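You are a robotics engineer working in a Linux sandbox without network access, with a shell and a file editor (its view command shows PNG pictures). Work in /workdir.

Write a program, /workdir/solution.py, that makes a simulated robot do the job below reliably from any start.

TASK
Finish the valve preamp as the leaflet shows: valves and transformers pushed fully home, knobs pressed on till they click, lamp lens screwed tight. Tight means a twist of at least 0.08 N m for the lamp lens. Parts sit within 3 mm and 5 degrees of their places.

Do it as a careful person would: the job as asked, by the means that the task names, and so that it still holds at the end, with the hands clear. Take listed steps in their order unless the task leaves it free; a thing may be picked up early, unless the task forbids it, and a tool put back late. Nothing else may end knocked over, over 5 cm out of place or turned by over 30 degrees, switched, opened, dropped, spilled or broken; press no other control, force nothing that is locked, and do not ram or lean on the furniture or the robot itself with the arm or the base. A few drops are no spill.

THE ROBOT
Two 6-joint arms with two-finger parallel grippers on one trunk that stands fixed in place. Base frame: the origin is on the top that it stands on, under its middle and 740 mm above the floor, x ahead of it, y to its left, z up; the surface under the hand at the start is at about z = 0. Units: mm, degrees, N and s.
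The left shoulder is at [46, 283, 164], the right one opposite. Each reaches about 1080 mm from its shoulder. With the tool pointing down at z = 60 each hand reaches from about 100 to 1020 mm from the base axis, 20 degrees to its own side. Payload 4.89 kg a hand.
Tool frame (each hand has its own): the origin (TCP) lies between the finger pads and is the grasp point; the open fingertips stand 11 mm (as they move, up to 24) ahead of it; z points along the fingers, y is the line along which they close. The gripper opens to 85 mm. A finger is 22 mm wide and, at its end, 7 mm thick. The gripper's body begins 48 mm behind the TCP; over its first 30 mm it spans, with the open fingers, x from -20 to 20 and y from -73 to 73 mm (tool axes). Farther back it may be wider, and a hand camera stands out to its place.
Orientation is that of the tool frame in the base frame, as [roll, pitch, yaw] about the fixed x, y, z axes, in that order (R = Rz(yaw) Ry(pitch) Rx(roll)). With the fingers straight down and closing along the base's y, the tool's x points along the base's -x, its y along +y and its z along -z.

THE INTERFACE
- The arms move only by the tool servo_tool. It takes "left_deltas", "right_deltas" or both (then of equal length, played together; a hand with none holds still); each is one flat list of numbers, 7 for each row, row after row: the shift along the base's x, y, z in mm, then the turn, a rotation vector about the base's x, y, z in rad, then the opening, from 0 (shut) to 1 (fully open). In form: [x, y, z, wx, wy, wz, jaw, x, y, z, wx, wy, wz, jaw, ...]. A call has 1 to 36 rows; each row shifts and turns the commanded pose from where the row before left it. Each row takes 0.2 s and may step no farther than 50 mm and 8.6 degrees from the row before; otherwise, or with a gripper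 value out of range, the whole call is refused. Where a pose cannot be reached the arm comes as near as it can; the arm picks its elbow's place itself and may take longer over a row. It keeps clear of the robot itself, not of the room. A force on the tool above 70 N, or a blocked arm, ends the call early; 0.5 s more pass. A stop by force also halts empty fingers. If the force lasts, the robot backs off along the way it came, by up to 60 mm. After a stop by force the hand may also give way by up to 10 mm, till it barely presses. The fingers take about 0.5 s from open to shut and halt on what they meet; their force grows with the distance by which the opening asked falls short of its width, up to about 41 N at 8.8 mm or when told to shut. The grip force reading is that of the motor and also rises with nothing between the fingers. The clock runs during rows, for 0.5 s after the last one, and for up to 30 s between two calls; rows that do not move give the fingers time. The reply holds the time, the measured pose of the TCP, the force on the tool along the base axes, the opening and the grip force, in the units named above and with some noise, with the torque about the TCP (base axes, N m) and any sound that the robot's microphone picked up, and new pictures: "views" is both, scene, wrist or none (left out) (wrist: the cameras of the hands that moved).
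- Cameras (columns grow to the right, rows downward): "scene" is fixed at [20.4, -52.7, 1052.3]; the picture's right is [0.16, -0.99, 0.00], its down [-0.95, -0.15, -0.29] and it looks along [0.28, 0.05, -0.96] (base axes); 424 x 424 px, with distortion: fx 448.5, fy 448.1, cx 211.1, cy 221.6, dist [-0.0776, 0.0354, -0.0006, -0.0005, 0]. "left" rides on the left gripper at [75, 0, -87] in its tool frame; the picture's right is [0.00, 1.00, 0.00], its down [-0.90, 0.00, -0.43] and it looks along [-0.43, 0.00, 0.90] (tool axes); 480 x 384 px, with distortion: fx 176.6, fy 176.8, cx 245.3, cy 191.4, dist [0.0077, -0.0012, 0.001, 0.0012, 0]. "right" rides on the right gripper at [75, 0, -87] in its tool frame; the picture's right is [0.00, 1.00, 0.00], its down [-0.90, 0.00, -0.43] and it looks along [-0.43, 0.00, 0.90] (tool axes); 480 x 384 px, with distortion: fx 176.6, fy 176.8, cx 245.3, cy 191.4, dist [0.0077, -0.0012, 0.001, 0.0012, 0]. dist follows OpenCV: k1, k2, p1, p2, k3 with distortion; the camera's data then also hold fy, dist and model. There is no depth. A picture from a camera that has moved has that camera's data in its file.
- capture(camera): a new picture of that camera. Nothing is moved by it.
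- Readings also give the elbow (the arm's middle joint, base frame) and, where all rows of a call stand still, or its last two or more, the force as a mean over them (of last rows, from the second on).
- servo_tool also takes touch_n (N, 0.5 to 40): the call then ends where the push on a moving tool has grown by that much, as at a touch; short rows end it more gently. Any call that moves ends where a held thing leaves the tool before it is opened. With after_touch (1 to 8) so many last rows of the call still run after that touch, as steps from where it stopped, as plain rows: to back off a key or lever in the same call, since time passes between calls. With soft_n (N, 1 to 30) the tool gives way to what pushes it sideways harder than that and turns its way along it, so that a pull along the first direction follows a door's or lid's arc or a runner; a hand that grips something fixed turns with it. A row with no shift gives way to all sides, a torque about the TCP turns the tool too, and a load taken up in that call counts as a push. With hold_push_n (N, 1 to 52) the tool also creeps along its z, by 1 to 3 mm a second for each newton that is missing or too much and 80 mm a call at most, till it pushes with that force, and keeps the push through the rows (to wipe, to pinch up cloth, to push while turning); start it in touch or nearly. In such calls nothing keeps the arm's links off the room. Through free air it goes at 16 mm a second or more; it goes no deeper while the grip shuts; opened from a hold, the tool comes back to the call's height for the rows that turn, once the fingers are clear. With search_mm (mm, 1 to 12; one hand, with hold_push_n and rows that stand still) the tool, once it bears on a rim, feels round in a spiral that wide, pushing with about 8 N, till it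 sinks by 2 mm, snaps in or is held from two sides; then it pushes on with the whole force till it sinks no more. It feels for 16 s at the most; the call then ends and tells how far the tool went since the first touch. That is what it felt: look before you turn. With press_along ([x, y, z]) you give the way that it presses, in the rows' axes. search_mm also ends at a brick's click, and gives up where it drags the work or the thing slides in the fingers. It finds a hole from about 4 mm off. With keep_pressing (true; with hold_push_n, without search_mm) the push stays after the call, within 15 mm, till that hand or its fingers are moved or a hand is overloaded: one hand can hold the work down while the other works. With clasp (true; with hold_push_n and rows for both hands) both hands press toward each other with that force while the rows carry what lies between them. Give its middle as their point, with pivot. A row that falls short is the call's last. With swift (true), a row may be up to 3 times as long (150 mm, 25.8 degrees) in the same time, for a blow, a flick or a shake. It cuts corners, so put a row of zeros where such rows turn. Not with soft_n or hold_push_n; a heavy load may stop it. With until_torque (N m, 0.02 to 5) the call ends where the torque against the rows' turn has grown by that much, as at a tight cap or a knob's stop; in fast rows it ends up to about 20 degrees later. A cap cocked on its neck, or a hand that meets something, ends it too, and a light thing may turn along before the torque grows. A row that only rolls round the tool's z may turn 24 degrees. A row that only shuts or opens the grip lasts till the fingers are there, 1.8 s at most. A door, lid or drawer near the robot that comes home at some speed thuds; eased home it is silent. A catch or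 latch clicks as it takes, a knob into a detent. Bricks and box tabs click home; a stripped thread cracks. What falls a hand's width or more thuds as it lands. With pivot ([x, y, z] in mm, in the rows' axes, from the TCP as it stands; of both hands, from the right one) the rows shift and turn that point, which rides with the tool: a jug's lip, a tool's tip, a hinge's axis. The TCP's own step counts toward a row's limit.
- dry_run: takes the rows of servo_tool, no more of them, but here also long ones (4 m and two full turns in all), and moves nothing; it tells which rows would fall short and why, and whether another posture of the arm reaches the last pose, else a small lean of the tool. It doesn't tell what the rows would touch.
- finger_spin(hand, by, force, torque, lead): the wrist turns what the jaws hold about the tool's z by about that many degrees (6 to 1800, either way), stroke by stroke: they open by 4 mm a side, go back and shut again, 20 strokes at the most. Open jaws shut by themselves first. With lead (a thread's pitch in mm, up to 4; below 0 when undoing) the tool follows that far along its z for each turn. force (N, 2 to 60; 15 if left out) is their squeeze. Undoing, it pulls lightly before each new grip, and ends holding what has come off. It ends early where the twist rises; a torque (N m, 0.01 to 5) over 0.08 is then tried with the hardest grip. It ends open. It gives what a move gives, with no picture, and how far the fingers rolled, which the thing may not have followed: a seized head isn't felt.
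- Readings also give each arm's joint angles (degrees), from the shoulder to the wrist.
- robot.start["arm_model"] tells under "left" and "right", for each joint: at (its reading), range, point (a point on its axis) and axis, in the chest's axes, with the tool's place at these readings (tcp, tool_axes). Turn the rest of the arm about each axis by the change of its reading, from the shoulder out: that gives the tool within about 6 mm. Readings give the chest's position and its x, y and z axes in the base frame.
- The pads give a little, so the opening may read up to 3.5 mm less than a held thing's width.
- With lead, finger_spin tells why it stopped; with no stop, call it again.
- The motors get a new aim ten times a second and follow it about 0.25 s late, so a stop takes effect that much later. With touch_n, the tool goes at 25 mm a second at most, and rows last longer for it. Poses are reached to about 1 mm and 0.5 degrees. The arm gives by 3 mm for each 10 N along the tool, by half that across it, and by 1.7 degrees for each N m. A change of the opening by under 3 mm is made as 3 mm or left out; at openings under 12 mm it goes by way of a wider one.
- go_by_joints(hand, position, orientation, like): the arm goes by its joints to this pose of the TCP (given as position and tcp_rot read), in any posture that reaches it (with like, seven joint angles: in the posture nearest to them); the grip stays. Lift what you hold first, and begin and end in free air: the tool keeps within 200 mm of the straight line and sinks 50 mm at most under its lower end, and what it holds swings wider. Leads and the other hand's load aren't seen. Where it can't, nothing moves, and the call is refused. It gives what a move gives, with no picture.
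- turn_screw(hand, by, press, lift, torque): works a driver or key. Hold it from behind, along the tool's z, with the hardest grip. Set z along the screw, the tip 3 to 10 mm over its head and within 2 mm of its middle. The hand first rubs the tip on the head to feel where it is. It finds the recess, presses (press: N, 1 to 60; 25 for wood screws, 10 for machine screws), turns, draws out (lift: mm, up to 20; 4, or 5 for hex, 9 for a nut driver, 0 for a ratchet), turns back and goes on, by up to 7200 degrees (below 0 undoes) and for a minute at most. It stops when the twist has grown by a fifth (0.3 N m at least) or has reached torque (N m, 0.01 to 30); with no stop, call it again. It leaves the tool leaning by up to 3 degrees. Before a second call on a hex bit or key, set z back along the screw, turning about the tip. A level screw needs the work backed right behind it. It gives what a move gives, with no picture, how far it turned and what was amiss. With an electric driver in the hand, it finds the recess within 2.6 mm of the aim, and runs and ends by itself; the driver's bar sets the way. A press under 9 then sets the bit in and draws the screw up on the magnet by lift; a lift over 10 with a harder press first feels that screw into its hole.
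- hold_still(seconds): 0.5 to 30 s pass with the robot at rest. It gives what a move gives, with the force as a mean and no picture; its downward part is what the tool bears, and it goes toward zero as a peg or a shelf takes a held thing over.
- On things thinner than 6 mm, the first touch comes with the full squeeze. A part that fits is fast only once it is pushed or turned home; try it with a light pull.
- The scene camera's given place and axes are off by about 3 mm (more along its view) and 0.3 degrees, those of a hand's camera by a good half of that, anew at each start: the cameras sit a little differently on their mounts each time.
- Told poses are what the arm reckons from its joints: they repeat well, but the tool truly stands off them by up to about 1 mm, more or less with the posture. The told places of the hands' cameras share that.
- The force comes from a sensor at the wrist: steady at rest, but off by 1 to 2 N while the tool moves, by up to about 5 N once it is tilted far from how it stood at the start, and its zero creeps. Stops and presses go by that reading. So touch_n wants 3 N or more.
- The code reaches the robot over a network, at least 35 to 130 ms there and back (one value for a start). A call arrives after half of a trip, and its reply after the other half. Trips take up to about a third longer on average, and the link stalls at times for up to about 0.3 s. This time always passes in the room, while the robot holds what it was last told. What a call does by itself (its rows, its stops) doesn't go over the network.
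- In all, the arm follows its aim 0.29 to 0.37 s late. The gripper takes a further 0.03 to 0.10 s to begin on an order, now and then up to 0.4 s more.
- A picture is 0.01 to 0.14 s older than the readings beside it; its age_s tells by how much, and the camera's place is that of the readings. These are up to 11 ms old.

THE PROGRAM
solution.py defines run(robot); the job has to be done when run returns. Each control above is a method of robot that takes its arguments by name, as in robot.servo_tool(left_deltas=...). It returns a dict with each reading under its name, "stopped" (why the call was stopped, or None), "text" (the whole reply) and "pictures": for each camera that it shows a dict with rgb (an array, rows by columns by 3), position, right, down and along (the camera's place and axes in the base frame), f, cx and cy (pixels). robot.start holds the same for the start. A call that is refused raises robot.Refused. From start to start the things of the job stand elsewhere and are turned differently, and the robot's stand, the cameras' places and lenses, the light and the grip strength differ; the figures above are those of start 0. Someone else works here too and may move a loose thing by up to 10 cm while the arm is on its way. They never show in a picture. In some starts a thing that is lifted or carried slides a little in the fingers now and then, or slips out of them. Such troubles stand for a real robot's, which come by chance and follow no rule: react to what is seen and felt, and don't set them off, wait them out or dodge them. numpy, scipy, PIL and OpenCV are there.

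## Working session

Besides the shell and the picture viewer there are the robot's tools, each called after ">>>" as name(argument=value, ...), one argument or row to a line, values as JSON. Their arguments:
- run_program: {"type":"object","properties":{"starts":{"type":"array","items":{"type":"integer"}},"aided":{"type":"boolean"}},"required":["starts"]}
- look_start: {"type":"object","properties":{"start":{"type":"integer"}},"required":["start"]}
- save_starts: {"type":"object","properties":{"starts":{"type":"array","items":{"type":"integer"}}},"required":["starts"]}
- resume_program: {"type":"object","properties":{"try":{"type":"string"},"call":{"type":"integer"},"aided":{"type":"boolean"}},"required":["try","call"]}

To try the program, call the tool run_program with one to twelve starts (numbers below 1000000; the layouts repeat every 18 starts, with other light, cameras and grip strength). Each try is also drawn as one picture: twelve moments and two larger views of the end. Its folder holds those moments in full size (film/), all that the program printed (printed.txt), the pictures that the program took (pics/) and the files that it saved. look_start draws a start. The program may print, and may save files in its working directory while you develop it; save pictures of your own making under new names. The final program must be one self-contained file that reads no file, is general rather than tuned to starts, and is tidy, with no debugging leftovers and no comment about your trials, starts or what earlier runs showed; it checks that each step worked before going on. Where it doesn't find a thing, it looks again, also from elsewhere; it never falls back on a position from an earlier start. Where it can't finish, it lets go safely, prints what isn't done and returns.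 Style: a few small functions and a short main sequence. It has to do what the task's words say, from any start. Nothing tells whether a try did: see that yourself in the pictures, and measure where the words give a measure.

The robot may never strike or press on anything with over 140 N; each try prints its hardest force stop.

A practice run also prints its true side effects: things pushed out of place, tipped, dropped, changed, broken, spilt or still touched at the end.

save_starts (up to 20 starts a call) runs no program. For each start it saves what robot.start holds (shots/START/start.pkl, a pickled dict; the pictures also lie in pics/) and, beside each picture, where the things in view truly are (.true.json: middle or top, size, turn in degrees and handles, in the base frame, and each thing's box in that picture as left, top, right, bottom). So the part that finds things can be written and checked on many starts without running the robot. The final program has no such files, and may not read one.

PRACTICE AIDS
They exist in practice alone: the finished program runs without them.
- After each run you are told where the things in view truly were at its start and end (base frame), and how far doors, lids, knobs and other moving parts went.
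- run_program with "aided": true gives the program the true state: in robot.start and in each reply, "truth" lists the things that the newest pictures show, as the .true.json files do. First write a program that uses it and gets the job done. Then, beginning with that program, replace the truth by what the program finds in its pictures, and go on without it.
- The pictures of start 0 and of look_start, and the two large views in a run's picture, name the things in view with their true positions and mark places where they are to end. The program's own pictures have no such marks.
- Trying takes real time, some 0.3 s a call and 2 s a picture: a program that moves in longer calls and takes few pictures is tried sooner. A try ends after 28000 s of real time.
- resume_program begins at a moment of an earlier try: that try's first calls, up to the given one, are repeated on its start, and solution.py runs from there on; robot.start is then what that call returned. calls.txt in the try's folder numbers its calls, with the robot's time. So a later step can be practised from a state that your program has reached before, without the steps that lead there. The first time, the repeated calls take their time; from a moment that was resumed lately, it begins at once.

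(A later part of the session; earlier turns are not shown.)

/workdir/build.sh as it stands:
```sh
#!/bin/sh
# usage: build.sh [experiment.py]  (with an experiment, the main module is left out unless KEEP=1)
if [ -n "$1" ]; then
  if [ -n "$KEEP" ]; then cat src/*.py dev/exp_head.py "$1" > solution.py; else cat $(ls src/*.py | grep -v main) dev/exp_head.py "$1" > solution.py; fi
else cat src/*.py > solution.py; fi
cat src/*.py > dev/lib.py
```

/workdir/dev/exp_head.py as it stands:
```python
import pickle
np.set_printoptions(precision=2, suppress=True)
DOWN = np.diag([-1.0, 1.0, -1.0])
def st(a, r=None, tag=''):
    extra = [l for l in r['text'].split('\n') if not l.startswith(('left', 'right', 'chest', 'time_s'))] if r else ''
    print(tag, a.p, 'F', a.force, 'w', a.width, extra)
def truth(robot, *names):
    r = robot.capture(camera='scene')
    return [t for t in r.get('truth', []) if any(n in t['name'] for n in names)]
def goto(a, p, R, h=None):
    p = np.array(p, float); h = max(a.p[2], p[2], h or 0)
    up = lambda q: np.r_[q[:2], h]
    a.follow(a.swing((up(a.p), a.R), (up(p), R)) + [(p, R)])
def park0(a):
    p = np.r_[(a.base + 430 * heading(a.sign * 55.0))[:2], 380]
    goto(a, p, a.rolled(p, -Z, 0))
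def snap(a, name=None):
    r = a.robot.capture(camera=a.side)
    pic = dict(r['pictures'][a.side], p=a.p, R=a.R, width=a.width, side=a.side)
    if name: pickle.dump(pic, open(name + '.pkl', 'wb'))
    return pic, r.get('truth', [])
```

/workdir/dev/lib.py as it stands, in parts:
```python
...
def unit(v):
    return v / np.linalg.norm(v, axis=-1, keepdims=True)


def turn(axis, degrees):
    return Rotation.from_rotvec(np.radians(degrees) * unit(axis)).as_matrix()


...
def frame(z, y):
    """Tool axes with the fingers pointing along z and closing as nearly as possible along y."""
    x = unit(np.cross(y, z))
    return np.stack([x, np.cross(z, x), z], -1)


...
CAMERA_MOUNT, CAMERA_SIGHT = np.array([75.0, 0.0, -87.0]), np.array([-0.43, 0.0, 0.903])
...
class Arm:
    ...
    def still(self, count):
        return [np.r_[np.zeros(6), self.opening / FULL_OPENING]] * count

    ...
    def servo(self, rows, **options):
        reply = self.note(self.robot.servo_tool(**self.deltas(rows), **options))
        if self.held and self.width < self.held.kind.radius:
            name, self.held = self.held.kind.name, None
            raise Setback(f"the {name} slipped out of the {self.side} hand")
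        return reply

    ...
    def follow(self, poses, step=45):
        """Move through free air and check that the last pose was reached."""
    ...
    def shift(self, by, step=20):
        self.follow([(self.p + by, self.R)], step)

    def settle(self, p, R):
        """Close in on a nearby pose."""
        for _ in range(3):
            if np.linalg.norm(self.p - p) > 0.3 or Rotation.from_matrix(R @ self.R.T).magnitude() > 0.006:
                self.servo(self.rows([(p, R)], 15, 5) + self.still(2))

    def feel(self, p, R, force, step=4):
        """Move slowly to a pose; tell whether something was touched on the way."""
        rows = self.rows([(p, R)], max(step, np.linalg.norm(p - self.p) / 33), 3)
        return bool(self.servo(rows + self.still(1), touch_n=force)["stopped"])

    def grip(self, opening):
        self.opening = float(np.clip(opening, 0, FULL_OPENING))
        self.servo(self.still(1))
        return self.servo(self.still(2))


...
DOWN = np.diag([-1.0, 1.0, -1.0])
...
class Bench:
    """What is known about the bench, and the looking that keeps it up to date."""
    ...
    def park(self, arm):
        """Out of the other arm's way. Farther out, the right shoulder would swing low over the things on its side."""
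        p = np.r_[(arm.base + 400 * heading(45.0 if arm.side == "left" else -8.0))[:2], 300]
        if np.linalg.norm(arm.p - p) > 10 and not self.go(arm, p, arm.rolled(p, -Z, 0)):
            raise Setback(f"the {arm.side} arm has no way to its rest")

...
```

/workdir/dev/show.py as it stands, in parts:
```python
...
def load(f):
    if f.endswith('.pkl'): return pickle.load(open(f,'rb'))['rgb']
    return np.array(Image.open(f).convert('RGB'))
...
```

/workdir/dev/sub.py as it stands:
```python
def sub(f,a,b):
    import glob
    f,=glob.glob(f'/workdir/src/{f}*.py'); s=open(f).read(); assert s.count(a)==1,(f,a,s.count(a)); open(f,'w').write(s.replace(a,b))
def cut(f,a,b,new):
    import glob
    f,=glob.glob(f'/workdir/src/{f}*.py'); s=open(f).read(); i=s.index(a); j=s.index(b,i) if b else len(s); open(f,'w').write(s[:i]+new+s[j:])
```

>>> run_program(
  starts=[0,1,7],
  aided=true,
)

```text
start 0: the program ran to its end; ended at 1192 s after 609 calls; force stops 0; side effects: none; picture: runs/018_start0/film.png
truly, at the start (base frame, mm): tall glass valve middle [465.0, -95.0, 62.0], turned -90.0 degrees; short glass valve middle [283.0, -70.0, 19.0], turned 169.0 degrees; short glass valve middle [196.0, -70.0, 16.0], turned -170.0 degrees; transformer module middle [486.0, 76.0, 17.0], turned -110.0 degrees; metal valve middle [287.0, 5.0, 19.0], turned 118.0 degrees; metal valve middle [314.0, -207.0, 16.0], turned -160.0 degrees; transformer module middle [572.0, -221.0, 17.0], turned -176.0 degrees; control knob middle [125.0, -1.0, 10.0], turned 14.0 degrees; control knob middle [224.0, 62.0, 10.0], turned 69.0 degrees; control knob middle [57.0, -69.0, 10.0], turned 136.0 degrees; lamp lens middle [175.0, 74.0, 10.0], turned -156.0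 degrees; leaflet middle [634.0, 90.0, 133.0], turned -90.0 degrees; preamp chassis middle [350.0, 205.0, 52.0], turned -90.0 degrees; tweeter middle [470.0, -275.0, 12.0], turned -90.0 degrees; felt block middle [470.0, -365.0, 13.0], turned -90.0 degrees; woofer middle [380.0, -275.0, 19.0], turned -90.0 degrees
truly, at the end (base frame, mm): tall glass valve middle [304.0, -95.0, 29.0], turned 95.0 degrees; short glass valve middle [177.0, -47.0, 16.0], turned -180.0 degrees; short glass valve middle [147.0, -73.0, 16.0], turned 3.0 degrees; transformer module middle [486.0, 76.0, 17.0], turned -110.0 degrees; metal valve middle [306.0, 11.0, 19.0], turned 108.0 degrees; metal valve middle [314.0, -207.0, 16.0], turned -160.0 degrees; transformer module middle [572.0, -221.0, 17.0], turned -176.0 degrees; control knob middle [125.0, -1.0, 10.0], turned 14.0 degrees; control knob middle [224.0, 62.0, 10.0], turned 69.0 degrees; control knob middle [57.0, -69.0, 10.0], turned 136.0 degrees; lamp lens middle [175.0, 74.0, 10.0], turned -156.0 degrees; leaflet middle [634.0, -500.0, 133.0], turned -90.0 degrees; speaker cabinet middle [341.0, -500.0, 50.0], turned -90.0 degrees; felt block middle [470.0, -365.0, 13.0], turned -90.0 degrees; crossover board middle [380.0, -365.0, 14.0], turned -90.0 degrees; baffle board middle [390.0, -670.0, 27.0], turned -90.0 degrees
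Setback: the tall glass valve did not click home
Setback: the tall glass valve did not click home
Setback: the tall glass valve did not click home
Setback: the tall glass valve did not click home
Setback: the tall glass valve did not click home
Setback: the tall glass valve did not click home
Not done: tall glass valve (RECTIFIER), short glass valve (DRIVER), short glass valve (OUTPUT), metal valve (GAIN A), metal valve (GAIN B), red transformer (MIC IN), blue transformer (LINE OUT), knob (first shaft), knob (second shaft), knob (third shaft), lamp lens (POWER)

start 1: the program ran to its end; ended at 1269 s after 780 calls; force stops 0; side effects: none; picture: runs/018_start1/film.png
truly, at the start (base frame, mm): tall glass valve middle [465.0, 5.0, 62.0], turned -90.0 degrees; short glass valve middle [184.0, 205.0, 16.0], turned -74.0 degrees; short glass valve middle [318.0, 117.0, 16.0], turned 160.0 degrees; transformer module middle [437.0, -139.0, 18.0], turned -108.0 degrees; metal valve middle [574.0, -106.0, 16.0], turned -4.0 degrees; transformer module middle [158.0, -166.0, 17.0], turned 167.0 degrees; control knob middle [484.0, 211.0, 10.0], turned -138.0 degrees; control knob middle [272.0, 28.0, 14.0], turned -90.0 degrees; control knob middle [180.0, -83.0, 10.0], turned 117.0 degrees; lamp lens middle [299.0, -97.0, 13.0], turned -96.0 degrees; tweeter middle [470.0, -175.0, 12.0], turned -90.0 degrees; felt block middle [470.0, -265.0, 13.0], turned -90.0 degrees; woofer middle [380.0, -175.0, 19.0], turned -90.0 degrees; leaflet middle [634.0, -400.0, 133.0], turned -90.0 degrees; leaflet middle [628.0, 183.0, 133.0], turned -92.0 degrees; crossover board middle [380.0, -265.0, 14.0], turned -90.0 degrees
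truly, at the end (base frame, mm): tall glass valve middle [405.0, 335.0, 94.0], turned -90.0 degrees; short glass valve middle [341.0, 7.0, 48.0], turned 82.0 degrees; transformer module middle [437.0, -139.0, 18.0], turned -108.0 degrees; metal valve middle [80.0, 158.0, 15.0], turned 109.0 degrees; metal valve middle [574.0, -106.0, 16.0], turned -4.0 degrees; transformer module middle [158.0, -166.0, 17.0], turned 167.0 degrees; control knob middle [484.0, 211.0, 10.0], turned -138.0 degrees; control knob middle [180.0, -83.0, 10.0], turned 117.0 degrees; lamp lens middle [300.0, -96.0, 13.0], turned -107.0 degrees; leaflet middle [634.0, -400.0, 133.0], turned -90.0 degrees; baffle board middle [390.0, -570.0, 27.0], turned -90.0 degrees; speaker cabinet middle [341.0, -400.0, 50.0], turned -90.0 degrees; baffle rest middle [369.0, -570.0, 11.0], turned -90.0 degrees; felt block middle [470.0, -265.0, 13.0], turned -90.0 degrees; yellow band t-shirt middle [578.0, 745.0, 35.0], its own corners (two of the hem, then the upper outer ends) [[659.0, 740.0, 2.0], [583.0, 722.0, 1.0], [562.0, 843.0, 1.0], [639.0, 672.0, 3.0]], the middle of its top edge [486.0, 798.0, 2.0], 17% lying open; crossover board middle [380.0, -265.0, 14.0], turned -90.0 degrees
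Setback: the tall glass valve did not click home
Setback: the left hand did not get the tall glass valve
Setback: there is no view of the short glass valve
Setback: the short glass valve did not click home
Setback: the short glass valve did not click home
Setback: the short glass valve did not click home
Setback: the short glass valve did not click home
Setback: the short glass valve did not click home
Not done: short glass valve (DRIVER), short glass valve (OUTPUT), metal valve (GAIN A), metal valve (GAIN B), red transformer (MIC IN), blue transformer (LINE OUT), knob (first shaft), knob (second shaft), knob (third shaft), lamp lens (POWER)

start 7: the program ran to its end; ended at 5 s after 2 calls; force stops 0; side effects: none; picture: runs/018_start7/film.png
truly, at the start (base frame, mm): tall glass valve middle [465.0, -95.0, 62.0], turned -90.0 degrees; short glass valve middle [461.0, 53.0, 15.0], turned -22.0 degrees; short glass valve middle [520.0, 27.0, 15.0], turned 8.0 degrees; transformer module middle [327.0, 24.0, 17.0], turned -1.0 degrees; metal valve middle [465.0, -35.0, 39.0], turned -90.0 degrees; metal valve middle [403.0, -155.0, 39.0], turned -90.0 degrees; transformer module middle [162.0, -100.0, 17.0], turned 57.0 degrees; control knob middle [269.0, -69.0, 14.0], turned -170.0 degrees; control knob middle [204.0, -186.0, 10.0], turned 64.0 degrees; control knob middle [541.0, -166.0, 10.0], turned 95.0 degrees; lamp lens middle [483.0, 129.0, 10.0], turned 3.0 degrees; leaflet middle [634.0, 90.0, 133.0], turned -90.0 degrees; leaflet middle [634.0, -500.0, 133.0], turned -90.0 degrees; tweeter middle [470.0, -275.0, 12.0], turned -90.0 degrees; felt block middle [470.0, -365.0, 13.0], turned -90.0 degrees; preamp chassis middle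 [350.0, 205.0, 52.0], turned -90.0 degrees
truly, at the end (base frame, mm): tall glass valve middle [465.0, -95.0, 62.0], turned -90.0 degrees; short glass valve middle [461.0, 53.0, 15.0], turned -22.0 degrees; short glass valve middle [520.0, 27.0, 15.0], turned 8.0 degrees; transformer module middle [327.0, 24.0, 17.0], turned -1.0 degrees; metal valve middle [465.0, -35.0, 39.0], turned -90.0 degrees; metal valve middle [403.0, -155.0, 39.0], turned -90.0 degrees; transformer module middle [162.0, -100.0, 17.0], turned 57.0 degrees; control knob middle [269.0, -69.0, 14.0], turned -170.0 degrees; control knob middle [204.0, -186.0, 10.0], turned 64.0 degrees; control knob middle [541.0, -166.0, 10.0], turned 95.0 degrees; lamp lens middle [483.0, 129.0, 10.0], turned 3.0 degrees; leaflet middle [634.0, -500.0, 133.0], turned -90.0 degrees; tweeter middle [470.0, -275.0, 12.0], turned -90.0 degrees; felt block middle [470.0, -365.0, 13.0], turned -90.0 degrees; yellow band t-shirt middle [578.0, 645.0, 35.0], its own corners (two of the hem, then the upper outer ends) [[659.0, 640.0, 2.0], [583.0, 622.0, 1.0], [562.0, 743.0, 1.0], [639.0, 572.0, 3.0]], the middle of its top edge [486.0, 698.0, 2.0], 17% lying open; woofer middle [380.0, -275.0, 19.0], turned -90.0 degrees
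Setback: the right arm has no way to its rest
Setback: the right arm has no way to its rest
Not done: tall glass valve (RECTIFIER), short glass valve (DRIVER), short glass valve (OUTPUT), metal valve (GAIN A), metal valve (GAIN B), red transformer (MIC IN), blue transformer (LINE OUT), knob (first shaft), knob (second shaft), knob (third shaft), lamp lens (POWER)
```

```bash
cd /workdir; cut -c1-260 runs/018_start0/log.txt | head -48; echo; cat runs/018_start7/log.txt; python -c "
import pickle;s=pickle.load(open('shots/7/start.pkl','rb'));print(s['left_position'],s['right_position'],s['left_joint angles'],s['right_joint angles'])"
```

```text
 116  182 stock chassis (349.0 204.4 0.2) -0.04 rack (368.7 -95.6 0.0) off (-1.9 -0.5 -0.5) 11 tal(464 -96 62); blu(570 -221 17); red(484 75 17); sho(281 -71 20); sho(196 -70 15); met(313 -206 15); met(285 5 19); lam(174 73 10); kno(222 62 10); kno(123 -1 10);
 116  182 ===== tall glass valve RECTIFIER real 190
 128  231 inspect r tall (464 -95 62) ax(0.00 0.00 1.00) c0.31 e0.42 moved (0.1 0.3 0.0) err(-1.2 -0.4 0.0) tilt0
 131  231 WAY r tall (464 -95 62) ax(0.00 0.00 1.00) c0.31 e0.42 room8 lean0 at78 open56 fin r
 139  244  last look (-0.5 0.9 0.0) c0.26 e0.40 err(-1.2 -0.4 0.0) tilt0
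 142  252  take r w 42.9 of 42.4 miss (-0.2 0.1 0.2) F (-0.4 -0.1 -0.9) held (-0.0 0.0 22.6) (-0.00 -0.00 -1.00)
 150  268  hold r was (-0.0 0.0 22.6) fit (-0.2 -0.0 22.0) (-0.01 0.00 -1.00) c0.23 e0.42  err(-0.8 -0.1 0.4) tilt1
 158  278  press r foot (403.9 234.0 58.1) y (-0.86 0.50 -0.00)
 159  296    r (402.6 230.2 127.8) F (0.3 2.4 6.2) w 42.9 the right tool went since the first touch: [-1.3, -4.5, 0.0]
 159  296  pressed False foot (402.9 230.6 49.2) went (-1.2 -4.1 -8.9)
 159  296 !!! SETBACK the tall glass valve did not click home
 159  296 RECOVER
 165  307    r (339.2 -95.4 94.5) F (-0.8 0.5 -0.1) w 42.9 stopped in row 11 (right hand): touch
 165  307  press r foot (338.9 -95.4 15.9) y (-0.00 1.00 -0.00)
 166  312    r (340.2 -96.8 84.3) F (0.3 0.5 0.1) w 42.9 the right tool went since the first touch: [1.0, -1.4, -10.1] / stopped in row 8 (right hand): it sank and bears again, or is held from two sides; the commanded pose is now the measured one
 166  312  pressed False foot (340.0 -97.3 5.7) went (1.0 -1.4 -10.2)
 168  314  put down tall (340 -97 62) ax(0.00 0.01 1.00) c0.31 e0.42
 168  314 ===== tall glass valve RECTIFIER real 314
 183  335 inspect r tall (340 -97 62) ax(0.00 0.01 1.00) c0.24 e0.40 moved (0.2 0.4 -0.0) err(-1.6 -0.6 -0.3) tilt0
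 186  335 WAY r tall (340 -97 62) ax(0.00 0.01 1.00) c0.24 e0.40 room8 lean0 at78 open56 fin r
 195  355  last look (-0.7 1.4 -0.0) c0.19 e0.38 err(-1.6 -0.6 -0.3) tilt0
 198  363  take r w 42.9 of 42.4 miss (0.9 0.0 -0.1) F (-0.5 -0.4 -1.1) held (-0.1 -0.0 22.3) (0.01 0.00 -1.00)
 206  379  hold r was (-0.1 -0.0 22.3) fit (-0.8 0.0 21.6) (-0.00 0.00 -1.00) c0.25 e0.41  err(-0.6 -1.4 -0.4) tilt0
 214  390  press r foot (404.5 234.1 57.3) y (-0.87 0.50 -0.01)
 215  408    r (401.1 230.3 127.1) F (3.7 0.2 6.1) w 42.9 the right tool went since the first touch: [-3.5, -4.2, -0.2]
 215  408  pressed False foot (402.0 230.2 48.8) went (-3.1 -4.2 -8.5)
 215  408 !!! SETBACK the tall glass valve did not click home
 215  408 RECOVER
 221  419    r (339.5 -95.9 93.7) F (-0.4 0.3 -0.8) w 42.9 stopped in row 11 (right hand): touch
 221  419  press r foot (339.7 -95.9 15.4) y (0.00 1.00 0.00)
 222  437    r (333.7 -97.1 91.3) F (-2.1 0.3 4.7) w 42.9 the right tool went since the first touch: [-6.0, -1.1, -2.5]
 222  437  pressed False foot (333.9 -96.0 13.0) went (-5.8 -1.2 -2.4)
 224  439  put down tall (334 -97 69) ax(-0.00 -0.01 1.00) c0.24 e0.40
 224  439 ===== tall glass valve RECTIFIER real 422
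 239  461 inspect r tall (278 -150 27) ax(-0.96 -0.11 -0.25) c0.57 e0.46 moved (-56.1 -53.6 -41.9) err(-1.3 -0.4 -0.9) tilt104
 242  461   dry l left hand would fall short: row 13, 14, 15, 16 (row 13: the arm would meet the other arm; short by 84.0 mm and
 252  479 inspect r tall (278 -151 27) ax(-0.96 -0.12 -0.24) c0.59 e0.45 moved (-0.1 -0.2 -0.1) err(-1.5 -0.6 -1.0) tilt104
 255  479   dry l left hand would fall short: row 14, 15, 16 (row 14: the arm would meet the other arm; short by 103.0 mm and 20
 256  479 WAY r tall (278 -151 27) ax(-0.96 -0.12 -0.24) c0.59 e0.45 room8 lean14 at24 open46 fin l
 265  500  last look (-0.0 -0.2 -0.0) c0.55 e0.42 err(-1.5 -0.6 -1.0) tilt104
 268  507  take r w 31.2 of 31.6 miss (-0.2 0.1 -0.4) F (0.9 -0.9 -0.6) held (-31.8 0.0 15.2) (-1.00 0.00 -0.00)
 279  526  hold r was (-31.8 0.0 15.2) fit (-27.3 0.0 13.4) (-1.00 0.00 0.07) c0.38 e0.44 UPDATED err(-1.6 0.0 -0.3) tilt46
 285  538  take l w 42.2 of 42.4 miss (1.5 0.9 0.5) F (-0.5 2.2 1.2) held (1.8 0.0 22.9) (-0.00 -0.00 -1.00)
 296  560  hold l was (1.8 0.0 22.9) fit (-4.8 0.0 27.7) (-0.13 0.00 -0.99) c0.29 e0.39 UPDATED err(-1.2 -2.0 -4.3) tilt3
 304  573  press l foot (404.4 234.4 58.3) y (-0.27 0.96 -0.00)
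 305  592    l (407.0 223.0 122.9) F (4.2 -2.9 19.0) w 41.4 the left tool went since the first touch: [8.6, -10.1, -4.2]
 305  592  pressed False foot (409.6 224.4 39.3) went (8.8 -10.0 -18.8)
 305  592 !!! SETBACK the tall glass valve did not click home

   2    5 !!! SETBACK the right arm has no way to its rest
   2    5 !!! SETBACK the right arm has no way to its rest
   2    5 !!! SETBACK too many setbacks
   2    5 !!! SETBACK the right arm has no way to its rest
   2    5 end real 3
[526.4, 195.0, 331.0] [663.6, -243.9, 270.9] [10.8, 1.1, 0.0, 91.2, 92.3, 90.0, 10.8] [4.0, 17.3, 0.0, 81.0, 98.3, 90.0, 3.9]
```

```bash
cd /workdir; grep -E "press|went|SETB|WAY|hold|take|chassis" runs/018_start1/log.txt | cut -c1-230 | head -60; python - <<'E'
import pickle,glob
for r in ('018_start0','018_start1'):
  last=None
  for f in sorted(glob.glob(f'runs/{r}/v*.pkl')):
    d=pickle.load(open(f,'rb'))
    if d['held'][0]:
        t=[t for t in d['truth'] if d['held'][0][0].split()[0] in t['name'] and t['centre'][2]>100]
        if t: print(f[-9:-4],t[0]['centre'],{k:v for k,v in t[0].items() if k in('yaw','turn','tilt','turned')},end='; ')
  print()
E
```

```text
 112  175 stock chassis (351.2 305.3 0.2) 0.14 rack (370.6 5.2 0.0) off (1.4 0.9 -0.6) 11 tal(466 6 62); blu(158 -166 18); red(437 -139 18); sho(320 118 16); sho(186 206 15); met(80 159 13); met(576 -106 14); lam(300 -97 10); kno(
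 127  224 WAY r tall (466 5 62) ax(0.00 0.00 1.00) c0.29 e0.41 room8 lean0 at78 open56 fin r
 139  250  take r w 42.8 of 42.4 miss (0.3 0.0 -0.1) F (-0.9 -0.5 0.5) held (0.1 -0.0 22.3) (-0.01 -0.00 -1.00)
 147  266  hold r was (0.1 -0.0 22.3) fit (-2.3 -0.0 22.2) (-0.02 -0.00 -1.00) c0.20 e0.41  err(0.8 -0.7 0.1) tilt1
 155  277  press r foot (406.4 335.5 57.5) y (-0.86 0.50 -0.00)
 156  295    r (402.4 335.0 127.4) F (11.0 -7.2 7.7) w 42.8 the right tool went since the first touch: [-3.9, -0.5, 0.3]
 156  295  pressed False foot (405.0 333.8 49.2) went (-3.8 -0.2 -8.4)
 156  295 !!! SETBACK the tall glass valve did not click home
 162  306  press r foot (342.9 5.4 16.9) y (-0.00 1.00 0.00)
 163  323    r (339.1 5.0 93.5) F (0.1 2.9 5.8) w 42.8 the right tool went since the first touch: [-3.5, -0.3, -1.5]
 163  323  pressed False foot (340.0 6.5 15.2) went (-3.5 -0.3 -1.7)
 184  347 WAY r tall (344 -7 38) ax(1.00 0.04 0.04) c0.30 e0.37 room8 lean2 at24 open46 fin l
 195  370  take r w 31.5 of 31.6 miss (0.1 0.0 -0.0) F (-0.1 0.0 0.8) held (-31.9 -0.0 15.5) (-1.00 -0.00 -0.00)
 214  388  hold r was (-31.9 -0.0 15.5) fit (-28.0 0.0 15.3) (-1.00 -0.00 0.10) c0.16 e0.31  err(-0.2 40.5 49.7) tilt148
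 223  404 !!! SETBACK the left hand did not get the tall glass valve
 298  466 WAY r tall (112 13 21) ax(-0.99 0.04 0.12) c0.55 e0.41 room8 lean7 at24 open46 fin l
 310  496  take r w 31.5 of 31.6 miss (0.6 -0.3 0.1) F (0.0 -0.2 0.2) held (-32.6 -0.0 15.7) (-1.00 -0.00 -0.00)
 323  513  hold r was (-32.6 -0.0 15.7) fit (-33.2 0.0 14.5) (-1.00 -0.00 -0.02) c0.28 e0.38  err(1.1 -1.3 0.4) tilt46
 329  525  take l w 42.8 of 42.4 miss (0.9 1.4 0.5) F (1.7 4.2 1.0) held (0.9 -0.0 23.7) (-0.00 0.00 -1.00)
 340  545  hold l was (0.9 -0.0 23.7) fit (1.2 0.0 20.4) (0.00 0.00 -1.00) c0.21 e0.38 UPDATED err(0.8 -0.1 0.0) tilt0
 348  555  press l foot (406.8 335.7 58.1) y (-0.87 0.50 -0.00)
 349  565    l (405.3 335.6 117.6) F (0.2 -2.9 1.0) w 42.8 the left tool went since the first touch: [-0.5, -0.1, -9.6] / heard: snap / stopped in row 8 (left hand): it sank and bears again, or is held from two sides; the commande
 349  565  pressed True foot (407.0 336.0 40.6) went (-0.5 -0.2 -17.5)
 363  586  chassis 3 score 0.70 (351.0 304.9 0.2) -0.01 moved 0.6 err(1.0 -0.1 0.2) tilt0
 408  604 !!! SETBACK there is no view of the short glass valve
 484  704  chassis 24 score 0.72 (350.7 305.9 0.2) -0.06 moved 1.0 err(0.8 0.8 0.2) tilt0
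 484  704 stock chassis (350.7 305.9 0.2) -0.06 rack (371.6 6.6 0.0) off (1.4 0.9 -0.6) 10 blu(158 -166 18); red(437 -139 17); sho(320 118 16); sho(186 206 14); met(80 159 13); met(576 -106 13); lam(300 -96 10); kno(263 56 14); kn
 509  754 WAY l short(185 205 15) ax(-0.92 -0.39 -0.06) c0.57 e0.33 room8 lean3 at25 open46 fin r
 517  768  take l w 31.5 of 31.6 miss (0.6 0.3 2.0) F (-1.0 0.3 1.6) held (-17.8 0.0 17.5) (-1.00 0.00 -0.00)
 528  785  hold l was (-17.8 0.0 17.5) fit (-17.9 0.0 14.4) (-1.00 0.00 -0.08) c0.40 e0.35  err(1.3 -0.1 -0.3) tilt43
 533  795  take r w 28.3 of 28.8 miss (0.6 -0.8 0.5) F (-0.5 -0.7 1.7) held (0.4 0.0 26.8) (-0.00 -0.00 -1.00)
 544  815  hold r was (0.4 0.0 26.8) fit (-2.2 0.0 27.5) (-0.13 0.00 -0.99) c0.48 e0.33 UPDATED err(1.1 0.1 -0.2) tilt0
 552  826  press r foot (405.6 268.3 58.5) y (-0.50 0.87 -0.00)
 553  844    r (400.8 264.9 118.5) F (-9.4 -0.3 8.5) w 28.3 the right tool went since the first touch: [0.9, -0.3, 0.5]
 553  844  pressed False foot (405.2 267.5 49.4) went (0.2 -0.7 -9.0)
 553  844 !!! SETBACK the short glass valve did not click home
 579  879 WAY r short(344 7 49) ax(0.00 0.01 1.00) c0.20 e0.38 room8 lean0 at68 open43 fin r
 591  905  take r w 28.3 of 28.8 miss (-0.6 0.0 -0.0) F (-0.3 -0.2 0.5) held (-0.0 0.0 25.8) (0.00 -0.00 -1.00)
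 599  920  hold r was (-0.0 0.0 25.8) fit (-4.5 0.0 29.9) (-0.07 0.00 -1.00) c0.48 e0.35 UPDATED err(0.5 -0.3 1.3) tilt0
 607  932  press r foot (406.6 268.3 58.3) y (-0.50 0.87 -0.01)
 608  950    r (399.2 263.3 117.3) F (-0.6 0.5 7.0) w 28.3 the right tool went since the first touch: [-1.3, -2.1, -0.3]
 608  950  pressed False foot (405.6 266.4 45.9) went (-1.2 -1.9 -12.5)
 608  950 !!! SETBACK the short glass valve did not click home
 634  984 WAY r short(344 8 46) ax(-0.00 0.00 1.00) c0.18 e0.39 room8 lean0 at68 open43 fin r
 646 1010  take r w 28.3 of 28.8 miss (-0.3 0.7 -0.2) F (0.0 -0.2 0.9) held (-0.8 0.0 25.7) (0.00 -0.00 -1.00)
 654 1026  hold r was (-0.8 0.0 25.7) fit (-5.5 -0.0 27.5) (-0.08 0.00 -1.00) c0.49 e0.36  err(0.6 -0.2 -2.7) tilt0
 660 1034  press r foot (405.3 268.7 58.3) y (-0.71 0.71 -0.00)
 661 1042    r (402.9 264.6 113.1) F (0.1 0.6 1.7) w 28.3 the right tool went since the first touch: [-2.1, -3.0, -0.7] / stopped in row 8 (right hand): it sank and bears again, or is held from two sides; the commanded pose is now
 661 1042  pressed False foot (405.3 266.9 45.5) went (-1.9 -3.8 -12.9)
 661 1042 !!! SETBACK the short glass valve did not click home
 665 1050  press r foot (342.9 6.7 14.0) y (-0.00 1.00 -0.00)
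 666 1053    r (342.5 6.2 71.3) F (0.5 0.1 1.7) w 28.3 the right tool went since the first touch: [-0.3, -0.9, -10.2] / stopped in row 8 (right hand): it sank and bears again, or is held from two sides; the commanded pose is now t
 666 1053  pressed False foot (342.9 6.1 3.6) went (0.2 -0.7 -10.4)
 686 1076 WAY r short(345 7 46) ax(0.00 0.00 1.00) c0.20 e0.37 room8 lean0 at68 open43 fin r
 698 1102  take r w 28.1 of 28.8 miss (0.7 -0.0 -0.8) F (-0.1 -0.2 1.2) held (-0.0 -0.0 25.1) (0.00 0.00 -1.00)
 704 1115  hold r was (-0.0 -0.0 25.1) fit (-5.2 -0.0 25.6) (-0.07 0.00 -1.00) c0.48 e0.37  err(0.0 -0.4 -2.8) tilt0
 712 1125  press r foot (405.9 269.0 58.9) y (-0.71 0.71 0.00)
 713 1134    r (405.5 264.6 111.6) F (0.6 0.1 1.6) w 28.1 the right tool went since the first touch: [0.0, -3.5, -2.1] / stopped in row 8 (right hand): it sank and bears again, or is held from two sides; the commanded pose is now 
 713 1134  pressed False foot (405.3 267.6 44.6) went (-0.4 -4.2 -14.4)
 713 1134 !!! SETBACK the short glass valve did not click home
v0150 [405.0, 235.0, 123.0] {'yaw': 60.0, 'tilt': 1}; v0206 [404.0, 236.0, 125.0] {'yaw': 150.0, 'tilt': 0}; v0278 [202.0, -91.0, 110.0] {'yaw': -154.0, 'tilt': 46}; v0296 [405.0, 236.0, 128.0] {'yaw': 129.0, 'tilt': 3}; v0427 [202.0, -29.0, 110.0] {'yaw': 123.0, 'tilt': 45}; v0445 [405.0, 236.0, 123.0] {'yaw': 160.0, 'tilt': 1}; v0498 [405.0, 235.0, 124.0] {'yaw': -111.0, 'tilt': 1}; v0570 [201.0, -91.0, 110.0] {'yaw': 122.0, 'tilt': 45}; v0588 [405.0, 237.0, 126.0] {'yaw': 39.0, 'tilt': 2}; 
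v0147 [405.0, 336.0, 124.0] {'yaw': 60.0, 'tilt': 1}; v0322 [250.0, -29.0, 110.0] {'yaw': -156.0, 'tilt': 46}; v0340 [405.0, 336.0, 124.0] {'yaw': -88.0, 'tilt': 0}; v0527 [199.0, -90.0, 110.0] {'yaw': 90.0, 'tilt': 43}; v0544 [404.0, 269.0, 110.0] {'yaw': 121.0, 'tilt': 0}; v0599 [405.0, 270.0, 109.0] {'yaw': -145.0, 'tilt': 0}; v0654 [405.0, 269.0, 113.0] {'yaw': -53.0, 'tilt': 0}; v0704 [406.0, 269.0, 113.0] {'yaw': 37.0, 'tilt': 0}; v0760 [406.0, 270.0, 113.0] {'yaw': 127.0, 'tilt': 0}; 
```

```bash
cd /workdir; for r in 004_start0 005_start0; do echo == $r; sed -n '/^def run/,$p' runs/$r/solution.py | cut -c1-170 | head -40; cut -c1-150 runs/$r/printed.txt | head -50; done
```

```text
== 004_start0
def run(robot):
    L = Arm(robot, 'left'); A = Arm(robot, 'right')
    L.move([380, 520, 330], DOWN)
    A.move([465, -95, 200], DOWN, jaw=0.75); A.snap('a0'); A.st('above')
    A.move([465, -95, 94], step=15); A.st('down')
    A.grip(0); A.st('grip'); A.snap('a1')
    A.move([465, -95, 175], step=15); A.st('up'); A.truth('tall')
    A.move([405, 232, 175], step=30); A.move([405, 232, 148]); A.st('over'); A.snap('a2'); A.truth('tall')
    for dx, dy in [(0, 0), (2, 0), (4, 0), (-2, 0), (-4, 0), (0, 2), (0, 4), (0, -2), (0, -4), (0, 7)]:
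        A.move([405 + dx, 232 + dy, 147])
        A.move([405 + dx, 232 + dy, 125], step=1, touch_n=3); A.st(f'touch {dx} {dy}')
        A.move([A.p[0], A.p[1], 147])
    A.truth('tall', 'chassis')
    A.move([405, 232, 144])
    for k in range(16):
        A.servo([[0, 0, -1.5, 0, 0, 0, 0], [0] * 7, [0] * 7]); A.st(f'push {k}')
        if A.f[2] > 45: break
    A.snap('a3'); A.truth('tall', 'chassis')
    A.grip(0.75); A.st('open'); A.move([405, 232, 230]); A.truth('tall', 'chassis')
above [465.  -94.5 199.9] [-1.799e+02 -1.000e-01 -1.799e+02] F [-0.1  0.5 -0.3] M [-0.07 -0.01  0.02] w 63.8 0.1 [] t 5.0
down [464.9 -95.   94.6] [-1.799e+02 -1.000e-01 -1.799e+02] F [ 0.4  0.1 -0.5] M [-0.01  0.04  0.  ] w 63.8 0.0 [] t 7.9
grip [464.8 -95.1  94.9] [-179.9    0.  -179.9] F [0.1 0.3 0.3] M [-0.03 -0.05  0.  ] w 41.4 40.6 [] t 9.6
up [464.5 -95.2 174.8] [-1.798e+02 -1.000e-01 -1.799e+02] F [ 0.   0.4 -1.2] M [-0.05  0.   -0.02] w 41.4 41.0 [] t 12.0
   T tall glass valve [465.0, -95.0, 142.0] -90.0 0 [86.0, 198.0]
over [405.7 231.3 147.5] [-179.8    0.  -179.9] F [-0.2  0.2 -1.1] M [-0.02 -0.02  0.02] w 41.4 40.7 [] t 17.0
   T tall glass valve [405.0, 232.0, 115.0] -90.0 0 [59.0, 171.0]
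touch 0 0 [404.4 232.5 140. ] [-180.     0.  -179.9] F [ 0.   0.1 -0.4] M [ 0.03  0.   -0.01] w 41.4 40.4 ["stopped in row 10 (right hand): the force 
touch 2 0 [406.5 231.9 140.7] [ 1.799e+02 -1.000e-01 -1.799e+02] F [-0.7  1.2  0.2] M [-0.01  0.05  0.01] w 41.4 40.2 ["stopped in row 9 (right hand):
touch 4 0 [408.9 232.1 141.1] [ 179.9    0.  -179.9] F [ 0.4  0.3 -0.5] M [0.   0.03 0.01] w 41.4 40.3 ["stopped in row 10 (right hand): the force on 
touch -2 0 [403.8 233.1 139.6] [ 1.798e+02  1.000e-01 -1.799e+02] F [0.4 0.6 0.1] M [ 0.15 -0.11  0.02] w 41.4 40.7 ["stopped in row 10 (right hand): 
touch -4 0 [400.7 232.2 141.1] [ 179.9    0.  -179.9] F [-0.2  0.4 -0.1] M [-0.07 -0.03  0.01] w 41.4 40.7 ["stopped in row 9 (right hand): the force 
touch 0 2 [404.9 234.1 128.9] [ 179.9    0.  -179.9] F [0.  0.3 0.5] M [-0.05  0.    0.02] w 41.4 40.3 ["stopped in row 21 (right hand): the force on 
touch 0 4 [405.3 235.3 139.6] [-179.9    0.  -179.9] F [-0.8 -0.3  0.1] M [-0.13 -0.11  0.02] w 41.4 40.7 ["stopped in row 10 (right hand): the force 
touch 0 -2 [405.  230.1 141.3] [-180.     0.  -179.9] F [-0.3  0.2 -0.3] M [-0.01 -0.03  0.02] w 41.4 39.3 ["stopped in row 10 (right hand): the force
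touch 0 -4 [405.3 228.9 141.3] [ 179.9    0.  -179.9] F [-0.2  1.4  0. ] M [-0.19  0.    0.  ] w 41.4 40.6 ["stopped in row 9 (right hand): the force 
touch 0 7 [404.8 238.7 141.3] [-180.     0.  -179.9] F [-0.2 -0.3  0.2] M [ 0.05 -0.02 -0.02] w 41.4 40.0 ["stopped in row 9 (right hand): the force o
   T tall glass valve [405.0, 239.0, 114.0] -90.0 0 [58.0, 170.0]
   T preamp chassis [350.0, 205.0, 52.0] -90.0 0 [0.0, 104.0]
push 0 [404.5 232.2 142.6] [-180.     0.  -179.9] F [-0.7  0.1 -1. ] M [-0.02 -0.08  0.02] w 41.4 40.2 [] t 74.2
push 1 [404.6 232.2 140.4] [ 179.9    0.  -179.9] F [-0.2  0.3 -0.9] M [-0.02 -0.01  0.02] w 41.4 39.9 [] t 75.5
push 2 [404.7 232.6 139.6] [ 179.8    0.  -179.9] F [0.1 1.5 0.7] M [0.07 0.04 0.01] w 41.4 40.1 [] t 76.8
push 3 [404.9 232.4 139.4] [ 179.5   -0.  -179.9] F [-0.5  2.6  3.3] M [0.17 0.03 0.02] w 41.4 40.1 [] t 78.1
push 4 [404.8 233.2 136.6] [ 179.5   -0.  -179.9] F [0.9 2.5 0. ] M [0.31 0.1  0.01] w 41.4 40.8 [] t 79.5
push 5 [404.8 233.  134.5] [ 179.4    0.  -180. ] F [ 0.   3.5 -0.5] M [ 0.34 -0.02  0.  ] w 41.4 39.8 [] t 80.8
push 6 [405.  233.  133.6] [ 179.4    0.  -180. ] F [-0.3  4.2 -0.1] M [ 0.28 -0.02 -0.01] w 41.4 40.5 [] t 82.1
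push 7 [405.1 232.9 131.8] [ 179.4    0.  -180. ] F [-0.6  4.  -0.3] M [ 0.32 -0.05 -0.01] w 41.4 40.3 [] t 83.4
push 8 [404.9 232.9 131. ] [ 179.4    0.  -180. ] F [-0.6  3.9  0. ] M [ 0.32 -0.07 -0.02] w 41.4 39.5 [] t 84.8
push 9 [405.  232.9 129.1] [ 179.4    0.  -180. ] F [-0.9  4.1  0.5] M [ 0.26 -0.09 -0.02] w 41.4 39.6 [] t 86.1
push 10 [405.1 232.9 129. ] [ 179.5    0.  -180. ] F [-1.   3.5  3.7] M [ 0.22 -0.04 -0.01] w 41.4 40.3 [] t 87.4
push 11 [404.8 232.9 129. ] [179.5   0.2 180. ] F [0.5 3.4 5.6] M [ 0.21 -0.1   0.  ] w 41.4 40.1 [] t 88.7
push 12 [405.1 233.  128.9] [179.5   0.  180. ] F [-0.7  2.8  8.1] M [ 0.16  0.05 -0.01] w 41.4 39.9 [] t 90.0
push 13 [404.9 233.  128.8] [179.5   0.2 180. ] F [ 0.2  2.6 11.8] M [ 0.07 -0.01 -0.01] w 41.4 39.5 [] t 91.4
push 14 [405.3 233.1 128.8] [ 179.6    0.  -179.9] F [-1.2  1.9 14. ] M [ 0.02  0.1  -0.01] w 41.4 40.1 [] t 92.7
push 15 [405.2 233.1 128.7] [179.6   0.2 180. ] F [-0.7  1.3 17.7] M [ 0.01  0.04 -0.01] w 41.4 40.3 [] t 94.0
   T tall glass valve [405.0, 234.0, 95.0] -90.0 1 [39.0, 152.0]
   T preamp chassis [350.0, 205.0, 52.0] -90.0 0 [0.0, 104.0]
open [405.2 233.1 129.1] [179.6   0.2 180. ] F [-0.4  0.2 -0.4] M [-0.04 -0.04 -0.01] w 63.8 0.0 [] t 96.3
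   T tall glass valve [405.0, 235.0, 96.0] -90.0 0 [40.0, 152.0]
   T preamp chassis [350.0, 205.0, 52.0] -90.0 0 [0.0, 104.0]
== 005_start0
def run(robot):
    L = Arm(robot, 'left'); A = Arm(robot, 'right')
    L.move([380, 520, 330], DOWN)
    k = 0
    for arm in (A, L):
        for yaw in (0, -80, 80):
            R = rz(yaw) @ DOWN
            for p in ([370, 200, 220], [350, 170, 130]):
                arm.move(p, R); arm.snap(f'c{k}'); arm.st(k); k += 1
            arm.move([370, 200, 220])
        arm.move([370, 200, 250], DOWN)
        arm.move([400, -200, 300] if arm is A else [380, 520, 330], DOWN)
    A.move([465, -95, 200], DOWN, jaw=0.75)
    A.move([465, -95, 94], step=15)
    A.grip(0)
    A.move([465, -95, 175], step=15)
    A.move([405, 234.5, 175], step=30); A.move([405, 234.5, 148])
    A.move([405, 234.5, 130], step=2)
    for k in range(20):
        A.servo([[0, 0, -1.5, 0, 0, 0, 0], [0] * 7, [0] * 7]); A.st(f'push {k}')
        if A.f[2] > 45: break
    A.truth('tall', 'chassis')
    for k in range(20):
        A.servo([[0, 0, 2, 0, 0, 0, 0], [0] * 7, [0] * 7]); A.st(f'pull {k}')
        if A.f[2] < -4 or A.p[2] > 132: break
    A.grip(0.75); A.st('open'); A.move([405, 235, 230]); A.truth('tall', 'chassis')
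0 [369.8 200.4 221.2] [-179.9    0.  -179.9] F [ 0.3  0.1 -0.1] M [-0.01  0.03  0.  ] w 85.1 0.0 [] t 6.4
1 [350.  170.2 129.6] [-179.9    0.  -180. ] F [-0.1  0.2 -0.4] M [-0.03 -0.01  0.  ] w 85.1 0.0 [] t 8.3
2 [370.2 200.1 219.6] [179.7   0.  100. ] F [-0.2 -0.2 -0.4] M [ 0.02 -0.03 -0.01] w 85.1 0.1 [] t 13.4
3 [350.3 169.6 130.2] [1.798e+02 1.000e-01 1.000e+02] F [-0.5  0.6 -0.5] M [-0.08 -0.06  0.  ] w 85.1 0.0 [] t 15.3
4 [369.7 200.4 220. ] [-1.798e+02 -1.000e-01 -1.000e+02] F [ 0.7  0.7 -1. ] M [-0.09  0.11  0.01] w 85.1 0.0 [] t 22.7
5 [349.8 170.2 130.1] [-1.798e+02 -1.000e-01 -1.001e+02] F [ 0.  -0.2  0.1] M [0.02 0.   0.  ] w 85.1 0.0 [] t 24.6
6 [369.9 199.7 220.3] [1.800e+02 1.000e-01 1.799e+02] F [-0.6 -0.1  0.3] M [ 0.01 -0.09 -0.01] w 85.1 0.1 [] t 36.0
7 [349.9 170.3 129.6] [1.8e+02 1.0e-01 1.8e+02] F [-0.6  0.3  0.3] M [-0.04 -0.08 -0.01] w 85.1 0.2 [] t 37.8
8 [370.4 199.8 219.7] [-180.     0.   100.2] F [-0.3 -0.4  0. ] M [ 0.07 -0.07  0.  ] w 85.1 0.0 [] t 43.0
9 [349.8 170.6 130.2] [-179.9   -0.3  100.2] F [-0.3  0.2  0.4] M [-0.01 -0.05  0.  ] w 85.1 0.0 [] t 44.9
10 [370.2 199.5 219.9] [-179.9    0.  -100.3] F [-0.8 -0.1  0.8] M [ 0.02 -0.11  0.  ] w 85.1 0.1 [] t 52.3
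11 [349.9 170.6 130.4] [ 1.799e+02  1.000e-01 -1.002e+02] F [-0.3  0.   0.6] M [ 0.01 -0.05  0.02] w 85.1 0.2 [] t 54.1
push 0 [406.3 234.8 128.4] [-179.9    0.  -179.8] F [ 0.2  0.  -1. ] M [-0.02  0.08  0.  ] w 42.2 41.1 [] t 79.8
push 1 [406.2 234.8 128.3] [-179.9    0.  -179.8] F [-0.1 -0.1  2.1] M [-0.02  0.05  0.  ] w 42.2 40.9 [] t 81.2
push 2 [406.2 234.8 128.2] [-179.9    0.  -179.8] F [-0.5 -1.   6.1] M [-0.06  0.1  -0.01] w 42.2 41.5 [] t 82.5
push 3 [406.2 234.8 128.1] [-179.9    0.  -179.8] F [-0.9 -1.6  8.4] M [-0.05  0.1  -0.02] w 42.2 40.5 [] t 83.8
push 4 [406.2 234.9 128.1] [-179.9    0.  -179.9] F [-1.4 -2.1 12.3] M [-0.14  0.14 -0.01] w 42.2 40.7 [] t 85.2
push 5 [406.3 234.9 128. ] [-179.8    0.  -179.9] F [-1.6 -2.7 14. ] M [-0.15  0.17 -0.03] w 42.2 40.8 [] t 86.5
push 6 [406.3 234.8 127.7] [-179.8    0.  -179.9] F [-1.9 -2.9 18.2] M [-0.25  0.2  -0.02] w 42.2 41.2 [] t 87.8
push 7 [406.6 234.9 127.6] [-179.7    0.  -179.9] F [-2.  -3.3 20. ] M [-0.27  0.24 -0.03] w 42.2 41.0 [] t 89.1
push 8 [405.7 234.6 126.9] [-1.799e+02  1.000e-01 -1.799e+02] F [-3.7 -5.  22.3] M [-0.17  0.09 -0.02] w 42.2 40.7 ['heard: snap'] t 90.5
push 9 [405.8 234.6 126.9] [-1.799e+02  1.000e-01 -1.799e+02] F [-3.9 -5.5 24.4] M [-0.16  0.11 -0.02] w 42.2 40.8 [] t 91.8
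push 10 [405.8 234.6 126.9] [-1.799e+02  1.000e-01 -1.799e+02] F [-4.5 -6.1 28.3] M [-0.25  0.15 -0.03] w 42.2 41.0 [] t 93.1
push 11 [405.8 234.6 126.9] [-1.799e+02  1.000e-01 -1.799e+02] F [-4.9 -6.8 30.2] M [-0.22  0.16 -0.03] w 42.2 40.5 [] t 94.4
push 12 [405.8 234.6 126.9] [-179.9    0.2 -179.9] F [-5.6 -7.4 34.5] M [-0.3   0.17 -0.03] w 42.2 41.0 [] t 95.8
push 13 [405.8 234.6 126.9] [-179.9    0.2 -179.8] F [-6.  -7.9 36.4] M [-0.31  0.17 -0.04] w 42.2 40.7 [] t 97.1
push 14 [405.8 234.6 126.9] [-179.9    0.2 -179.9] F [-6.8 -8.9 40.4] M [-0.33  0.17 -0.03] w 42.2 40.8 [] t 98.4
push 15 [405.7 234.6 126.9] [-179.9    0.2 -179.8] F [-6.9 -9.4 42.4] M [-0.34  0.2  -0.02] w 42.2 41.2 [] t 99.7
push 16 [405.7 234.6 126.9] [-179.9    0.2 -179.8] F [ -7.6 -10.4  46.4] M [-0.37  0.19 -0.03] w 42.2 40.6 [] t 101.1
   T tall glass valve [405.0, 235.0, 94.0] -90.0 0 [38.0, 151.0]
   T preamp chassis [350.0, 205.0, 52.0] -90.0 0 [0.0, 104.0]
pull 0 [405.7 234.6 126.9] [-179.9    0.2 -179.8] F [-7.  -9.5 42.3] M [-0.32  0.18 -0.04] w 42.2 40.7 [] t 102.5
pull 1 [405.8 234.6 126.9] [-179.9    0.2 -179.8] F [-6.4 -8.6 38.4] M [-0.3   0.16 -0.04] w 42.2 41.0 [] t 103.8
pull 2 [405.8 234.6 126.9] [-179.9    0.2 -179.8] F [-5.6 -7.8 34.4] M [-0.25  0.16 -0.03] w 42.2 41.0 [] t 105.2
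pull 3 [405.8 234.6 126.9] [-179.9    0.2 -179.8] F [-5.2 -6.8 30.5] M [-0.22  0.11 -0.03] w 42.2 40.4 [] t 106.5
pull 4 [405.8 234.6 126.9] [-1.799e+02  1.000e-01 -1.798e+02] F [-4.4 -6.  26.3] M [-0.19  0.11 -0.02] w 42.2 40.9 [] t 107.8
pull 5 [405.8 234.6 126.9] [-1.799e+02  1.000e-01 -1.798e+02] F [-3.8 -5.  22.2] M [-0.16  0.09 -0.02] w 42.2 41.2 [] t 109.1
pull 6 [405.8 234.6 126.9] [-1.799e+02  1.000e-01 -1.798e+02] F [-3.  -3.9 18.4] M [-0.13  0.08 -0.02] w 42.2 40.6 [] t 110.5
pull 7 [405.8 234.6 126.9] [-1.799e+02  1.000e-01 -1.798e+02] F [-2.5 -3.2 14.1] M [-0.09  0.04 -0.03] w 42.2 40.4 [] t 111.8
pull 8 [405.8 234.6 126.9] [-1.799e+02  1.000e-01 -1.798e+02] F [-1.6 -2.2 10.3] M [-0.05  0.05 -0.02] w 42.2 40.6 [] t 113.1
pull 9 [405.5 234.5 126.9] [-180.     0.  -179.8] F [-2.1 -2.5  6.5] M [ 0.07  0.01 -0.02] w 42.2 40.2 [] t 114.7
pull 10 [405.5 234.5 126.9] [-1.800e+02 -1.000e-01 -1.798e+02] F [-3.2 -1.8  2.9] M [ 0.08  0.03 -0.03] w 42.2 40.9 [] t 116.0
pull 11 [405.5 234.4 126.9] [-1.800e+02 -1.000e-01 -1.798e+02] F [-0.3 -0.1 -3.1] M [ 0.09  0.   -0.02] w 42.2 40.9 [] t 117.3
pull 12 [405.6 234.4 126.9] [-1.800e+02 -1.000e-01 -1.798e+02] F [-2.8 -0.4 -7.1] M [ 0.12  0.01 -0.02] w 42.2 40.7 [] t 118.7
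open [405.5 234.5 126.9] [-1.800e+02 -1.000e-01 -1.798e+02] F [-0.3  0.  -0.5] M [ 0.01 -0.04 -0.01] w 64.2 0.1 [] t 120.2
   T tall glass valve [405.0, 235.0, 94.0] -90.0 0 [38.0, 150.0]
   T preamp chassis [350.0, 205.0, 52.0] -90.0 0 [0.0, 104.0]
```

```bash
cd /workdir
cat > dev/e5.py <<'E'
def run(robot):
    b=Bench(robot); A,Lf=b.arms; b.park(Lf); A.grip(60)
    goto(A,(464,-95.4,200),DOWN); A.follow([(np.array([464,-95.4,85.]),DOWN)],15); A.settle(np.array([464,-95.4,85.]),DOWN); A.grip(0)
    A.shift(100*Z); c=np.array([404.1,234.4,0]); goto(A,c+185*Z,DOWN)
    def yaw():
        t=[t for t in snap(A)[1] if 'tall' in t['name']][0]; return t['centre'],t['yaw'],t['tilt']
    for d in (0,4,8,12,16,22,45,90,-45,-90,-135):
        R=turn(Z,d)@DOWN
        A.follow([(c+140*Z,R)]); A.settle(c+136*Z,R); A.feel(c+116*Z,R,5,step=1.5); print(d,A.p,'foot',round(A.p[2]-79,1),A.force,yaw()); A.shift((140-A.p[2])*Z,8)
    for d,step,push in ((-20,1,5),(-30,2,5),(-70,3,8)):
        R=turn(Z,d)@DOWN
        A.follow([(c+140*Z,R)]); A.settle(c+136*Z,R); A.feel(c+116*Z,R,4,step=1.5); st(A,None,'on')
        r=A.servo(A.still(2)+[np.r_[0,0,0,0,0,np.radians(step),0]]*(34 if step<2 else 25),hold_push_n=push,until_torque=0.12); st(A,r,f'turned {d} {step}'); print(r['right_moment'],r['right_tcp_rot'],yaw(),[ (t['centre'],t['yaw']) for t in snap(A)[1] if 'chassis' in t['name']])
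        A.shift((140-A.p[2])*Z,8)
    A.shift(40*Z); goto(A,(250,-60,230),DOWN)
    R=frame(unit(Y-0.2*Z),X); goto(A,(250,-60,230),R)
    for k,d in enumerate((95,120)):
        R2=frame(unit(-Y-0.7*Z),X); 
        if R2[2,0]<0: R2=frame(unit(-Y-0.7*Z),-X)
        foot=A.p+79*A.R[:,2]; p=foot-d*R2@CAMERA_SIGHT-R2@CAMERA_MOUNT+ (30*Z if k==0 else 0*Z)
        goto(Lf,p+60*Y,R2); Lf.follow([(p,R2)],10); snap(Lf,f'foot{k}'); Lf.shift(60*Y)
E
./build.sh dev/e5.py
```

```text
(no output)
```

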